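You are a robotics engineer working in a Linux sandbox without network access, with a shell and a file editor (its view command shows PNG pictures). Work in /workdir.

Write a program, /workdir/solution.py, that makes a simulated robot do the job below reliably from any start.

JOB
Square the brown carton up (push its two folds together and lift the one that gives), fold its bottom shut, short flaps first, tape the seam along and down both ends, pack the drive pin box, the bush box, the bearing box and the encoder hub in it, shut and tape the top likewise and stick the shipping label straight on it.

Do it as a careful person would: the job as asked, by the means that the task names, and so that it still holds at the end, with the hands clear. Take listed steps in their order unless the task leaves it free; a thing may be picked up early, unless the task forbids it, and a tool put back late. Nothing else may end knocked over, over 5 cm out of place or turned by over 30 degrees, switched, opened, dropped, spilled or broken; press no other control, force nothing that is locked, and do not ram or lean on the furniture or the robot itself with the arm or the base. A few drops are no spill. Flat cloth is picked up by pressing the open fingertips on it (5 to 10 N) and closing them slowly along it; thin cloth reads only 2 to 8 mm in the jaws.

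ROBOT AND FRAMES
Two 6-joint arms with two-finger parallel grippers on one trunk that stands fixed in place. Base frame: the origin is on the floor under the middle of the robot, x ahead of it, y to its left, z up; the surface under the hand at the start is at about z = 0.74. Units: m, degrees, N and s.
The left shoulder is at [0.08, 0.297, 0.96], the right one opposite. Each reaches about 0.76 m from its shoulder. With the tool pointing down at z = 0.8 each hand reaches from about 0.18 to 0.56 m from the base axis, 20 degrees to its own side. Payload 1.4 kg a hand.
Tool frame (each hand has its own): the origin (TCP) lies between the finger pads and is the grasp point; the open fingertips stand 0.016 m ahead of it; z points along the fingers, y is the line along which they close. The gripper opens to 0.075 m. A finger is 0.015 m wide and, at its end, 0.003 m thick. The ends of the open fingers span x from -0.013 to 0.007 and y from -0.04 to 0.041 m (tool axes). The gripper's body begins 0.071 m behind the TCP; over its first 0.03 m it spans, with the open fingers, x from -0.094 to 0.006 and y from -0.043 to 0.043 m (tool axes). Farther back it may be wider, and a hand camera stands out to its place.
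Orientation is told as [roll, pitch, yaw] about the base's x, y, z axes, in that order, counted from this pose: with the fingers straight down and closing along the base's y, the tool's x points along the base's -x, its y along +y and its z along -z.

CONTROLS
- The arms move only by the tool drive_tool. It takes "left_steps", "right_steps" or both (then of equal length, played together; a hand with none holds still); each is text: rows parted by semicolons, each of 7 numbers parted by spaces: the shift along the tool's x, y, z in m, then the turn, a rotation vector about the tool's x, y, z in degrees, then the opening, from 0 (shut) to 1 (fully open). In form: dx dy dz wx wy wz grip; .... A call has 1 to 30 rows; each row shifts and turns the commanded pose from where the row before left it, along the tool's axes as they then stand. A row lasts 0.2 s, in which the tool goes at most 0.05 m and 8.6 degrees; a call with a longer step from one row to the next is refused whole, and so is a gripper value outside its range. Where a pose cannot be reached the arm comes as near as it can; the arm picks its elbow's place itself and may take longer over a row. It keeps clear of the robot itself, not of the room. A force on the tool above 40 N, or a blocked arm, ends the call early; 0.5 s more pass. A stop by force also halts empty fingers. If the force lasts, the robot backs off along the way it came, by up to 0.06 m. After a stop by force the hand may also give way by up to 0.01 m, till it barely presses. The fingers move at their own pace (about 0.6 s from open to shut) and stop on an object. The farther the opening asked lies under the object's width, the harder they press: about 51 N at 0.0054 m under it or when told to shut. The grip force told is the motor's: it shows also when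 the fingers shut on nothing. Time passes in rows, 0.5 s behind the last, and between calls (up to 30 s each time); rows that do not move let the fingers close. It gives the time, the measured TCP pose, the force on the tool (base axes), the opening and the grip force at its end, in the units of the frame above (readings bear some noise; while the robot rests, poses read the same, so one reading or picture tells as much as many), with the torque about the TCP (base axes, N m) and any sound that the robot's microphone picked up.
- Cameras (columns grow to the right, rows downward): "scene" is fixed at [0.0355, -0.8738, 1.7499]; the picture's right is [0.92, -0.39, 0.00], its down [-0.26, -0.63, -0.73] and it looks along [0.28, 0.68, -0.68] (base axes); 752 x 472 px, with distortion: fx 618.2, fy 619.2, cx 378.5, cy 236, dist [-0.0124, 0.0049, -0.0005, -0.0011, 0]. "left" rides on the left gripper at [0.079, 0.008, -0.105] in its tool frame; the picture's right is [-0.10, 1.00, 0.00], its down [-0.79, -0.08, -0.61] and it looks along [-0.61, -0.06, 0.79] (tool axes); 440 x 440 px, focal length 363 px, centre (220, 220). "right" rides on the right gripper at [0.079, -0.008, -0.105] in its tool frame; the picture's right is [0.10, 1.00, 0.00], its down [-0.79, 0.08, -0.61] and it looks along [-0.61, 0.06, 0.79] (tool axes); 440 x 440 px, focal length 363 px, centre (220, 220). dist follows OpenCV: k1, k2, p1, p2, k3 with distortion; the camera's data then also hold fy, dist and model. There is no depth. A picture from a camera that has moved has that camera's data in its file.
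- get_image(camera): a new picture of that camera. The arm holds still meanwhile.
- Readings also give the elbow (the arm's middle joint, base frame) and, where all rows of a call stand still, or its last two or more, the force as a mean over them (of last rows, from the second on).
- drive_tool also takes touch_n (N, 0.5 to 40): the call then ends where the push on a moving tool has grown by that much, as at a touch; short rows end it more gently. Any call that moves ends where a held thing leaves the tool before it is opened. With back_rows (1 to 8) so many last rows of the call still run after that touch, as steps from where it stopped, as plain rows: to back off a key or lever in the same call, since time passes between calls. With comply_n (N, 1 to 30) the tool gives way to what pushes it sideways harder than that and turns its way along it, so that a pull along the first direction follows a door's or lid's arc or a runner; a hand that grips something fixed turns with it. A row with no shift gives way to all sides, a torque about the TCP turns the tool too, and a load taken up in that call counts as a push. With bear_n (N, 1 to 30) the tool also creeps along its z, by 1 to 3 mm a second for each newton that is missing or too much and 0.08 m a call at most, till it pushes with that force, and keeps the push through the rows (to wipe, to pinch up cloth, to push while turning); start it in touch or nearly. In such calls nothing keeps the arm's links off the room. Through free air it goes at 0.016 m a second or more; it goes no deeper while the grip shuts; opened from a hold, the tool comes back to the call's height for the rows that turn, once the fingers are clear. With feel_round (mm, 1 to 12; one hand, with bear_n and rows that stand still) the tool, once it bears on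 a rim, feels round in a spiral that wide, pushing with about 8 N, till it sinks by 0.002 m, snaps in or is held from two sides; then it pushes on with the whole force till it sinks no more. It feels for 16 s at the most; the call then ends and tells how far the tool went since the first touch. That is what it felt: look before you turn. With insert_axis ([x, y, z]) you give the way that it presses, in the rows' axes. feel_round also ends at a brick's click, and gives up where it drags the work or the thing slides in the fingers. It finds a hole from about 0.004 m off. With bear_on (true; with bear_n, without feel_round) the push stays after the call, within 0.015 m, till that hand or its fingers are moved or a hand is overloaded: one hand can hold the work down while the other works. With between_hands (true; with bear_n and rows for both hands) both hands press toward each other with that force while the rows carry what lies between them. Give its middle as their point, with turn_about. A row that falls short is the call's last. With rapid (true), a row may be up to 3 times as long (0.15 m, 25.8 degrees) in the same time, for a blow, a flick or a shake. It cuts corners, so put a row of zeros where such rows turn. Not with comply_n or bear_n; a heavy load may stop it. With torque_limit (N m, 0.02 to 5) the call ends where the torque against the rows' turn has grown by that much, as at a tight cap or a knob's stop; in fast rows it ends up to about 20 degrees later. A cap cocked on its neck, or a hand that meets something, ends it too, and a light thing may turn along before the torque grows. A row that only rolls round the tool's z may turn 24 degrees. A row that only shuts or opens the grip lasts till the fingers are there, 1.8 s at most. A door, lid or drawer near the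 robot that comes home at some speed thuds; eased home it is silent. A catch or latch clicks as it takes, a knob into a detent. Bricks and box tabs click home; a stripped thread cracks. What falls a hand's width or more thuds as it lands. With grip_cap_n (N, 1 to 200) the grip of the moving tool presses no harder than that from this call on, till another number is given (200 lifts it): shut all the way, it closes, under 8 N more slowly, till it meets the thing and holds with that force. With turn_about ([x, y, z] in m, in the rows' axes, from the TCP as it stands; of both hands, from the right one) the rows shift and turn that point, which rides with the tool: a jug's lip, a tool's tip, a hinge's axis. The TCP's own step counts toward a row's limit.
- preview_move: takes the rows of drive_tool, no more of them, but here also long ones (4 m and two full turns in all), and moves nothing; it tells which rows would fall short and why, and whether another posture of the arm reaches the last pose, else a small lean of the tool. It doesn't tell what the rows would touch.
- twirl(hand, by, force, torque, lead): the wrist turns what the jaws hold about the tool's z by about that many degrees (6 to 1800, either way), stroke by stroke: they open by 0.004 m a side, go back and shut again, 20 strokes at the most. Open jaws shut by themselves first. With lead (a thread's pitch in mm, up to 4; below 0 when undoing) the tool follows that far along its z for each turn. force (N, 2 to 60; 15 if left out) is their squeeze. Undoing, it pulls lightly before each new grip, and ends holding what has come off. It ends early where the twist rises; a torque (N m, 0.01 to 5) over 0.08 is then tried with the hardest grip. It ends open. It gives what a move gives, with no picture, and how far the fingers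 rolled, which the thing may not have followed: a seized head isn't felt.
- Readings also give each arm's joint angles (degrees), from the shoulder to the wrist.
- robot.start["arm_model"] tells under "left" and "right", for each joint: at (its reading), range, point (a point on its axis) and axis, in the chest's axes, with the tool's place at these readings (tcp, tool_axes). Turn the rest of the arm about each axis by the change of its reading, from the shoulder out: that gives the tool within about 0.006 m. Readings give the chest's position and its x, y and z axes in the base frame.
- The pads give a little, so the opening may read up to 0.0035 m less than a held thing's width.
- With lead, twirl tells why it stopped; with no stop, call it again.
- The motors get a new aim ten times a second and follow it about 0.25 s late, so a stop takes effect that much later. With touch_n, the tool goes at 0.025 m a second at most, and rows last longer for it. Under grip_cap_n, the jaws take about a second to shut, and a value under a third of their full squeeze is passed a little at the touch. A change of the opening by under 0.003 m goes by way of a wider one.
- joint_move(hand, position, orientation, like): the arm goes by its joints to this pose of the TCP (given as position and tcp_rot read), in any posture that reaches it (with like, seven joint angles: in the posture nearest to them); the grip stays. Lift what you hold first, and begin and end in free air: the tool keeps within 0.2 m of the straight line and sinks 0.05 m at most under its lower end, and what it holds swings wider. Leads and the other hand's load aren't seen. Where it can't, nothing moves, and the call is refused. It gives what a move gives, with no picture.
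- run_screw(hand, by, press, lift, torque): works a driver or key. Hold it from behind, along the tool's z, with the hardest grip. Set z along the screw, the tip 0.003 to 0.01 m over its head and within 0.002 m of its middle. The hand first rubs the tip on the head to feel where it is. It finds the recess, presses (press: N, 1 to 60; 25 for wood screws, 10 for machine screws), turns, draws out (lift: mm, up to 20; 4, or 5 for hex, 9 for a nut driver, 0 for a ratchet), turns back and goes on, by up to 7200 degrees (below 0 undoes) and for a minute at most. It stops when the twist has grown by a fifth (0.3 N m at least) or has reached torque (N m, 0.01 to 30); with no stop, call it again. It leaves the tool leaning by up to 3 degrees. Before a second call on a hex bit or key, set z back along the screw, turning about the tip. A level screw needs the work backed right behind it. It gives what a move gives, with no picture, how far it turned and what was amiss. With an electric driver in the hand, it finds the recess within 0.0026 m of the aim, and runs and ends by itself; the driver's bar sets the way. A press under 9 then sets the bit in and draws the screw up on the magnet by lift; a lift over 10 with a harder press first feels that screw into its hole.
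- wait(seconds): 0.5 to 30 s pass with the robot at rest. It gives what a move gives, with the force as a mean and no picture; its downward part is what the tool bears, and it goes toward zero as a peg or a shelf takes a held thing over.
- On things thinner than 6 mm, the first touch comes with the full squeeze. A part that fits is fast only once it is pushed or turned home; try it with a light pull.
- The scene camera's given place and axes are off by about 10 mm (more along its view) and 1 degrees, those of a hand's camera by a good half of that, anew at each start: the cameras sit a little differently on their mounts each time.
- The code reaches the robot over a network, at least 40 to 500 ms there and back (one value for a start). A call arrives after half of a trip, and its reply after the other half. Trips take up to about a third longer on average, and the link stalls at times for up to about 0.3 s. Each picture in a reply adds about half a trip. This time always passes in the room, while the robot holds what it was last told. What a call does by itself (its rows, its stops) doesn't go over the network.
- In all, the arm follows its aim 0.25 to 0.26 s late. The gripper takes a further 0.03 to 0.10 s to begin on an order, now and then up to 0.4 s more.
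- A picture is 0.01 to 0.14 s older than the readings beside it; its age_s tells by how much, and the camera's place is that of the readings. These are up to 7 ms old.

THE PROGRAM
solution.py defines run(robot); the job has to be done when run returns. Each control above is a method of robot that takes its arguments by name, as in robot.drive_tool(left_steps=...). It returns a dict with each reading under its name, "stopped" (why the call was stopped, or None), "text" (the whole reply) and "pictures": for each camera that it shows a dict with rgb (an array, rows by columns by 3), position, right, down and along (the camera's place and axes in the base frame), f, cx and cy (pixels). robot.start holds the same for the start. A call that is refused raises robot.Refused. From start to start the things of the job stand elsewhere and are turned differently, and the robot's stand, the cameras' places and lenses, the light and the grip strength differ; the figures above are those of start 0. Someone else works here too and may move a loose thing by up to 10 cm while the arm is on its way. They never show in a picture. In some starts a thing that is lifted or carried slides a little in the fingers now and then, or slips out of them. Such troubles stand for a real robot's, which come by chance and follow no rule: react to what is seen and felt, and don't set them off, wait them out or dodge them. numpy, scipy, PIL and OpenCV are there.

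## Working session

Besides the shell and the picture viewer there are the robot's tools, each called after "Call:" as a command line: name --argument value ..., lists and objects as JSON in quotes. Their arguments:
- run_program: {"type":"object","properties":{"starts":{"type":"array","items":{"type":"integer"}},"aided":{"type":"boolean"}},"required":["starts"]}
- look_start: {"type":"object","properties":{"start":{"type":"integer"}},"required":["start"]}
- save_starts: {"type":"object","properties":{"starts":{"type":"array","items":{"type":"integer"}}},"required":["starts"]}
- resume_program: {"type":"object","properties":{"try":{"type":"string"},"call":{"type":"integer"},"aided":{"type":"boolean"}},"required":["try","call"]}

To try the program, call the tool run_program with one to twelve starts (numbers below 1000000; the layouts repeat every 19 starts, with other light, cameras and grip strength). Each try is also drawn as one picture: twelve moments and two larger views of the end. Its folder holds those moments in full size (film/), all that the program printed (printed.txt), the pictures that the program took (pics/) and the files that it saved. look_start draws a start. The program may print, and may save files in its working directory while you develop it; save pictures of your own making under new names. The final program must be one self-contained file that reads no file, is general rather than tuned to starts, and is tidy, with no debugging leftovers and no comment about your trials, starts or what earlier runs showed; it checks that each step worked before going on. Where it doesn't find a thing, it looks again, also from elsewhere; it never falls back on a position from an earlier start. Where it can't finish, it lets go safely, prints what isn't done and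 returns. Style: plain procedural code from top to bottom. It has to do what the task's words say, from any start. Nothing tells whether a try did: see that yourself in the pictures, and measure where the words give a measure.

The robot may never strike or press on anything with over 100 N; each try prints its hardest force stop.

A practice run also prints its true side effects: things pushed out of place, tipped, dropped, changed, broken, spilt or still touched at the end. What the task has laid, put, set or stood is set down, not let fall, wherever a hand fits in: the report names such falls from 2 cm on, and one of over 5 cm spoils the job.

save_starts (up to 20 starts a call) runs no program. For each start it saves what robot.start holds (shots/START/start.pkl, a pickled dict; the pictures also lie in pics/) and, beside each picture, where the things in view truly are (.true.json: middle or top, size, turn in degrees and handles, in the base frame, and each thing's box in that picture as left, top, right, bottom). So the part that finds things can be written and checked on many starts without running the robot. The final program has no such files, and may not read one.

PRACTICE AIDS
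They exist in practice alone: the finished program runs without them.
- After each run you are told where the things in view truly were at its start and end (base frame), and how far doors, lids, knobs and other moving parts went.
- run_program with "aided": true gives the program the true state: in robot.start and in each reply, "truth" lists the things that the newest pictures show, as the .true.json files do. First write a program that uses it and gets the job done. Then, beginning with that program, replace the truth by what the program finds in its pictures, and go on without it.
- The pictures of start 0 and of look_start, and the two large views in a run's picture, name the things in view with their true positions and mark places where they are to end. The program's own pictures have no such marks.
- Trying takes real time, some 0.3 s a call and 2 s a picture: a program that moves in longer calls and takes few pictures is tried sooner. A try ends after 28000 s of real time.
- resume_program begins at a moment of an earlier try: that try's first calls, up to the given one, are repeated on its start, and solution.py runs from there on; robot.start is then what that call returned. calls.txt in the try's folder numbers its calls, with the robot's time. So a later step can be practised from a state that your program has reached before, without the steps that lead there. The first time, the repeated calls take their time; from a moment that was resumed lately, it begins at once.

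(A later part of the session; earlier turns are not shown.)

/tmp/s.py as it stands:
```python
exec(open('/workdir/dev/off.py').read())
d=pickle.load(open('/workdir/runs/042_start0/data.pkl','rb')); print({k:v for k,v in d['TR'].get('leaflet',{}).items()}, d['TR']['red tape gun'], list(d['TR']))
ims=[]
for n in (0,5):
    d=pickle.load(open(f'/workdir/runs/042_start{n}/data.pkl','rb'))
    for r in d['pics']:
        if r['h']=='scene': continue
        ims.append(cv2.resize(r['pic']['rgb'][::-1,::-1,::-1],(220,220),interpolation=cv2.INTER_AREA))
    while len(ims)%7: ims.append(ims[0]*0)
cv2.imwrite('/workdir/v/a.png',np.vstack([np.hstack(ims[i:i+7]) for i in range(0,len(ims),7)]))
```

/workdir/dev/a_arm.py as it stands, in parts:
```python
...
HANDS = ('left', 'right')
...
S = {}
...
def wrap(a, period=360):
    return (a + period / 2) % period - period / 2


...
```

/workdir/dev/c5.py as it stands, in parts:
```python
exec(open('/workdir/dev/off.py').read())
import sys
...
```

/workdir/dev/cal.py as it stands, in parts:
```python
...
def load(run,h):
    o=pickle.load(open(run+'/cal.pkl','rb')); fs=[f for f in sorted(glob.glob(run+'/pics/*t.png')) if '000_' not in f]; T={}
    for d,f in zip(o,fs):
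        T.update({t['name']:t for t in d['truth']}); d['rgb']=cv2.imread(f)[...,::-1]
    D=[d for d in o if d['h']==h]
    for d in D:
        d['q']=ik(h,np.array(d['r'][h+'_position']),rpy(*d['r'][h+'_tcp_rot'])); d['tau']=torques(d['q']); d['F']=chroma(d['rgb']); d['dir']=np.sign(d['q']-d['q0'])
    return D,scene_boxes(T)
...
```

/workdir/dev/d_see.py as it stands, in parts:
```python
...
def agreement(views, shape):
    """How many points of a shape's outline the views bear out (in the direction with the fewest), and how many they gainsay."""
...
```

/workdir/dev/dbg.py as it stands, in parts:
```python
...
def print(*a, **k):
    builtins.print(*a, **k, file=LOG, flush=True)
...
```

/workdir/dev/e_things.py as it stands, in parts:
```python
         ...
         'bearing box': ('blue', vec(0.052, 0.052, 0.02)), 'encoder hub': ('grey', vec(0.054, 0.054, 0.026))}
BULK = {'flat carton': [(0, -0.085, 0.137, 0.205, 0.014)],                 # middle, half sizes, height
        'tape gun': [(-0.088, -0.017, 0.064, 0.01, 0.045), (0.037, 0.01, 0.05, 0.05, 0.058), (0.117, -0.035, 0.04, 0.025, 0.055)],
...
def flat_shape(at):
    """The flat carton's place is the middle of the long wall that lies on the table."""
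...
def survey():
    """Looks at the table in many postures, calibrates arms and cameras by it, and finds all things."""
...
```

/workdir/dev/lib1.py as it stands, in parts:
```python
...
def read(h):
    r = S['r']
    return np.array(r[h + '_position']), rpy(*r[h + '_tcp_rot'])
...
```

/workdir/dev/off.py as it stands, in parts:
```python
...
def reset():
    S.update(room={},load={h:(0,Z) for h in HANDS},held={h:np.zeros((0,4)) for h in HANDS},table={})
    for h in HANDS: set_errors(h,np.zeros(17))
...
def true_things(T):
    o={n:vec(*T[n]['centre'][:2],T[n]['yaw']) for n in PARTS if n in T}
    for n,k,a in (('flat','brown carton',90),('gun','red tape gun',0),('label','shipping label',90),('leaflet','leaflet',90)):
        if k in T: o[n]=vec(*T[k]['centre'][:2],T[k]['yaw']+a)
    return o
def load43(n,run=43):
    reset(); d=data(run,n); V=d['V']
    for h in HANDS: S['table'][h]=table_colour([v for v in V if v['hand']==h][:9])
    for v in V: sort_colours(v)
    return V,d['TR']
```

View /workdir/start0/pics/000_scene.png

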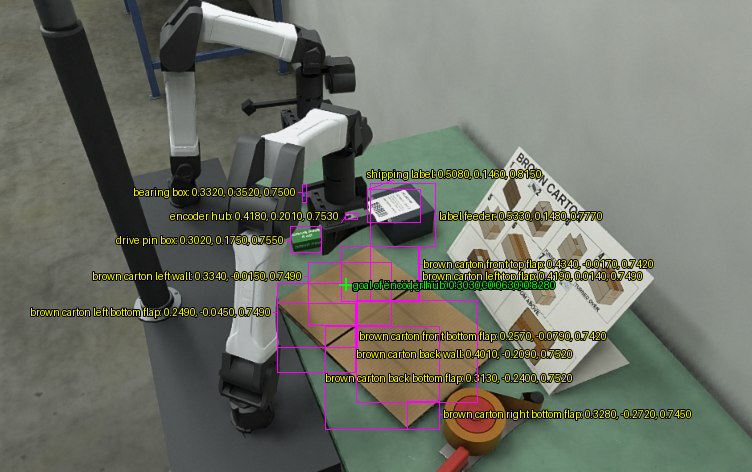

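```bash
cd /workdir; OMP_NUM_THREADS=1 timeout 100 python3 - <<'P'
import pickle,numpy as np
np.set_printoptions(precision=3,suppress=True,linewidth=200)
for n in range(19):
    th,hull=pickle.load(open(f'v/lay{n}.pkl','rb'))
    print(n,'edge %.3f'%hull[:,0,0].min(),' '.join('%s(%.2f,%.2f,%.0f)'%(k[:4],*v) if v is not None else k+'None' for k,v in th.items()))
P
cat dev/truth.py dev/g2.py
```

```text
0 edge 0.185 driv(0.30,0.17,-6) bush(0.25,0.31,-110) bear(0.33,0.35,-7) enco(0.42,0.20,-116) flat(0.34,-0.05,19) gun(0.39,-0.43,23) labe(0.51,0.15,5) leaf(0.69,-0.19,0)
1 edge 0.190 driv(0.28,0.28,-60) bush(0.23,0.18,-13) bear(0.34,0.17,-177) enco(0.30,0.07,71) flat(0.34,-0.11,4) gun(0.36,-0.50,4) labe(0.48,0.07,-13) leaf(0.73,-0.28,1)
2 edge 0.190 driv(0.36,0.18,-93) bush(0.27,0.24,-76) bear(0.27,0.13,45) enco(0.31,0.04,57) flat(0.38,-0.12,0) gun(0.39,-0.51,5) labe(0.49,0.13,0) leaf(0.74,-0.23,0)
3 edge 0.280 driv(0.61,0.27,180) bush(0.41,0.20,102) bear(0.33,0.14,-97) enco(0.51,0.11,0) flat(0.47,-0.07,0) gun(0.49,-0.46,5) labe(0.59,0.18,0) leaf(0.84,-0.18,0)
4 edge 0.190 driv(0.38,0.17,-114) bush(0.28,0.25,103) bear(0.28,0.07,-91) enco(0.35,0.08,-77) flat(0.34,-0.11,24) gun(0.49,-0.53,1) labe(0.51,0.10,-27) leaf(0.75,-0.15,-3)
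5 edge 0.190 driv(0.43,0.17,-9) bush(0.34,0.25,-75) bear(0.24,0.02,-173) enco(0.32,0.03,169) flat(0.35,-0.17,-12) gun(0.41,-0.59,-5) labe(0.52,0.03,30) leafletNone
6 edge 0.185 driv(0.39,0.14,16) bush(0.27,0.16,57) bear(0.27,-0.07,-14) enco(0.42,-0.03,110) flat(0.38,-0.25,14) gun(0.43,-0.60,14) labe(0.52,0.00,-16) leafletNone
7 edge 0.170 driv(0.32,0.10,-18) bush(0.31,0.21,-120) bear(0.19,0.08,-55) enco(0.33,0.31,-102) flat(0.34,-0.15,-11) gun(0.33,-0.54,14) labe(0.48,0.08,-7) leaf(0.65,-0.30,8)
8 edge 0.190 driv(0.34,0.11,15) bush(0.24,0.06,-100) bear(0.30,0.21,-97) enco(0.38,0.04,172) flat(0.41,-0.19,2) gun(0.38,-0.61,24) labe(0.47,0.17,-8) leaf(0.73,-0.20,-11)
9 edge 0.280 driv(0.49,0.18,110) bush(0.35,0.10,70) bear(0.33,-0.01,98) enco(0.46,0.04,165) flat(0.46,-0.19,18) gun(0.55,-0.62,-4) labe(0.62,0.07,-23) leaf(0.84,-0.38,-0)
10 edge 0.190 driv(0.40,0.23,159) bush(0.23,0.12,27) bear(0.24,0.22,171) enco(0.40,0.13,67) flat(0.41,-0.12,-9) gun(0.39,-0.56,5) labe(0.49,0.08,0) leaf(0.75,-0.28,-0)
11 edge 0.235 driv(0.44,0.14,158) bush(0.35,0.16,79) bear(0.33,0.05,73) enco(0.41,-0.01,113) flat(0.42,-0.17,0) gun(0.44,-0.56,5) labe(0.54,0.08,0) leaf(0.80,-0.28,0)
12 edge 0.140 driv(0.28,0.27,-41) bush(0.28,0.17,-98) bear(0.20,0.06,-15) enco(0.31,0.07,-139) flat(0.29,-0.19,1) gun(0.34,-0.57,24) labe(0.46,0.07,-1) leaf(0.67,-0.34,-3)
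13 edge 0.285 driv(0.51,0.15,87) bush(0.34,0.15,-83) bear(0.35,0.00,61) enco(0.45,0.01,35) flat(0.42,-0.21,0) gun(0.50,-0.60,2) labe(0.62,0.09,-1) leaf(0.77,-0.27,2)
14 edge 0.235 driv(0.43,0.20,-73) bush(0.32,0.15,154) bear(0.34,0.04,-96) enco(0.44,0.06,72) flat(0.44,-0.19,-7) gun(0.50,-0.60,13) labe(0.54,0.13,18) leaf(0.74,-0.18,2)
15 edge 0.185 driv(0.26,0.13,-28) bush(0.36,0.02,-17) bear(0.27,0.00,-162) enco(0.47,0.09,50) flat(0.35,-0.22,30) gun(0.42,-0.65,15) labe(0.55,-0.07,-18) leaf(0.73,-0.40,-4)
16 edge 0.190 driv(0.32,0.28,128) bush(0.24,0.15,-159) bear(0.27,0.04,-92) enco(0.36,0.08,-90) flat(0.38,-0.12,0) gun(0.39,-0.51,5) labe(0.49,0.13,0) leaf(0.75,-0.23,0)
17 edge 0.185 driv(0.41,0.30,-95) bush(0.28,0.24,-113) bear(0.39,0.22,4) enco(0.34,0.13,79) flat(0.41,-0.10,4) gun(0.46,-0.49,20) labe(0.49,0.16,-9) leafletNone
18 edge 0.185 driv(0.24,0.10,23) bush(0.25,0.01,-156) bear(0.34,0.07,180) enco(0.27,-0.08,15) flat(0.43,-0.20,-23) gun(0.44,-0.67,3) labe(0.46,0.07,-9) leaf(0.68,-0.34,-10)
import json,glob
def truth(n):
    T={}
    for f in glob.glob(f'/workdir/shots/{n}/pics/*.true.json'):
        for t in json.load(open(f))['things']: T[t['name']]=t
    return T
SURVEY = {'left': [(50, 15, 85, 62, 82, 47), (41, -2, 148, -9, 60, 89), (21, 14, 126, 5, 69, 89), (17, 45, 80, 58, 21, 104), (-24, 17, 136, 69, 29, 95), (-35, 13, 132, 68, 26, 36), (52, -5, 85, 69, 101, -61), (26, 26, 92, 57, 82, -101), (64, 4, 136, 59, 139, -45)],
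 'right': [(38, -6, 86, 68, 76, 91), (47, -9, 151, -8, 78, 93), (-55, 2, 153, 24, 23, 101), (-28, 37, 72, 76, 106, 27), (11, 15, 129, 21, 154, -40), (30, 36, 104, 74, 155, -88), (46, 15, 103, 54, 77, -93), (13, 7, 113, 65, 74, -67), (-42, 17, 115, 66, 56, -1)]}
EXTRA = {'left': [(6, 18, 108, 73, 23, 64), (-34, 7, 127, 40, 24, 98), (21, 33, 82, 61, 44, 103), (7, 19, 81, 68, 60, 98)], 'right': [(17, 28, 113, 45, 147, -79), (-18, 27, 109, 61, 38, 65), (7, -2, 92, 67, 70, 89), (3, 16, 113, 63, 33, 41)]}
HOME = {'left': (vec(0.3, 0.38, 0.98), rpy(0, -10, 20)), 'right': (vec(0.3, -0.5, 0.98), rpy(0, -10, -20))}
def run(robot):
    dev_begin(robot); out = []; S['table'] = {h: [] for h in HANDS}
    S['room']['low'] = [(vec(0.45, 0, 0.74), np.eye(3), vec(0.3, 1, 0.085)), (vec(0.75, -0.28, 0.87), np.eye(3), vec(0.17, 0.38, 0.15))]
    travel(left=HOME['left'])
    for h in ('right', 'left'):
        for k, q in enumerate(SURVEY[h] + EXTRA[h]):
            travel(**{h: fk(h, vec(*q))})
            if not DRY:
                v = look(h); out.append({k_: v[k_] for k_ in ('hand', 'f', 'gap', 'joints', 'centre')}); out[-1].update(rgb=v['rgb'].astype(np.uint8), tag='survey' if k < 9 else 'extra', dir=np.sign(joints(h) - solve(*mirror(h, *S['sent'][h]))))
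        travel(**{h: HOME[h]})
    pickle.dump(dict(V=out, TR=TR), open('data.pkl', 'wb'))
```

```bash
cd /workdir; python3 - <<'P'
import re,pickle,numpy as np
s=open('dev/off.py').read()
s=s.replace("S.update(room={},load=","S.update(at={},holding={h:None for h in HANDS},room={},load=")
s=s.replace("('flat','brown carton',90),('gun','red tape gun',0)","('flat carton','brown carton',90),('tape gun','red tape gun',0)")
open('dev/off.py','w').write(s)
for n in range(19):
    th,hull=pickle.load(open(f'v/lay{n}.pkl','rb'))
    th={{'flat':'flat carton','gun':'tape gun'}.get(k,k):v for k,v in th.items()}
    if th.get('leaflet') is None: th['leaflet']=np.array([.745,{5:-.28,6:-.33,17:-.18}[n],0])
    pickle.dump((th,hull),open(f'v/lay{n}.pkl','wb'))
P
cat > dev/c6.py <<'P'
exec(open('/workdir/dev/off.py').read())
import sys
for n in map(int,sys.argv[1:]):
    VV,T=load43(n); V=[v for v in VV if v['tag']=='survey']; th=true_things(T); t0=time.time()
    it={h:iter([v for v in V if v['hand']==h]+[v for v in VV if v['hand']==h and v['tag']!='survey']) for h in HANDS}
    look=lambda h: next(it[h]); travel=lambda **k:None; rest=lambda *h:None; pose=lambda h:None; S['goal']={}
    def sweep(side): print('  sweep'); return VV
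    try: survey()
    except Failed as e: print('FAILED',e)
    pl=S['at']
    print(n,'t%.0f'%(time.time()-t0),' '.join('%s(%.0f,%.0f,%.0f)'%(k[:5],*(pl[k][:2]-th[k][:2])*1000,wrap(pl[k][2]-th[k][2],90)*(k!='encoder hub')) if k in pl else k+' MISSING' for k in th), [tuple(int(a) for a in agreement([v for v in V if v['hand']==h],flat_shape(pl['flat carton']))) for h in HANDS], 'leaf' not in th and pl.get('leaflet'))
P
(OMP_NUM_THREADS=1 timeout 400 python3 dev/c6.py 9 10 11 12 13 > v/o1.txt 2>&1 &) ; OMP_NUM_THREADS=1 timeout 400 python3 dev/c6.py 14 15 16 17 18; sleep 3; cat v/o1.txt
```

```text
14 t15 drive(-4,2,-0) bush (-4,2,0) beari(-4,2,-0) encod(-4,1,0) flat (-3,1,1) tape (-2,1,-0) label(-4,2,0) [(635, 7), (419, 5)] [ 0.737 -0.183  1.877]
15 t14 drive(-4,0,-0) bush (-4,1,1) beari(-3,-0,1) encod(-4,0,0) flat (-3,-0,0) tape (-1,1,0) label(-4,2,1) leafl(1,2,1) [(508, 9), (403, 5)] [ 0.726 -0.403 -3.387]
16 t14 drive(-3,1,0) bush (-4,1,-1) beari(-4,-1,-0) encod(-4,-1,-0) flat (-3,-0,-0) tape (-4,0,-1) label(-4,-1,-0) [(888, 10), (707, 8)] [ 0.744 -0.231  0.121]
17 t14 drive(2,-1,0) bush (1,-1,-0) beari(1,-1,-0) encod(1,-1,0) flat (0,-2,-0) tape (-3,-2,-1) label(1,-1,0) [(988, 25), (764, 9)] [ 0.76  -0.182 -2.96 ]
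18 t14 drive(-1,1,-0) bush (-1,1,1) beari(-0,1,-0) encod(-1,1,-0) flat (1,0,0) tape (2,1,0) label(0,2,-0) leafl(4,1,1) [(755, 18), (493, 30)] [ 0.68  -0.338 -9.465]
9 t15 drive(-5,3,1) bush (-3,2,1) beari(-3,2,0) encod(-2,3,0) flat (-1,3,1) tape (3,3,1) label(-3,4,0) [(651, 6), (567, 3)] [ 0.843 -0.378  0.472]
10 t14 drive(2,1,0) bush (2,0,1) beari(1,1,0) encod(3,1,0) flat (4,0,1) tape (6,1,1) label(2,1,0) [(938, 18), (628, 6)] [ 0.751 -0.278  0.043]
11 t14 drive(-2,1,-0) bush (-2,1,0) beari(-2,1,0) encod(-1,1,-0) flat (-0,1,0) tape (0,1,0) label(-2,1,0) leafl(3,3,0) [(698, 10), (498, 5)] [ 0.797 -0.277  0.381]
  sweep
12 t15 drive(-2,4,-3) bush (-3,3,1) beari(-3,2,1) encod(-2,2,-0) flat (-2,1,0) tape (1,1,1) label(-2,3,0) leafl(1,5,1) [(566, 20), (334, 1)] [ 0.67  -0.332 -3.15 ]
13 t14 drive(-4,2,0) bush (-6,1,0) beari(-5,-0,-0) encod(-4,0,-0) flat (-4,-1,-0) tape (-2,-2,1) label(-5,2,0) [(617, 14), (437, 3)] [ 0.768 -0.269  2.761]
```

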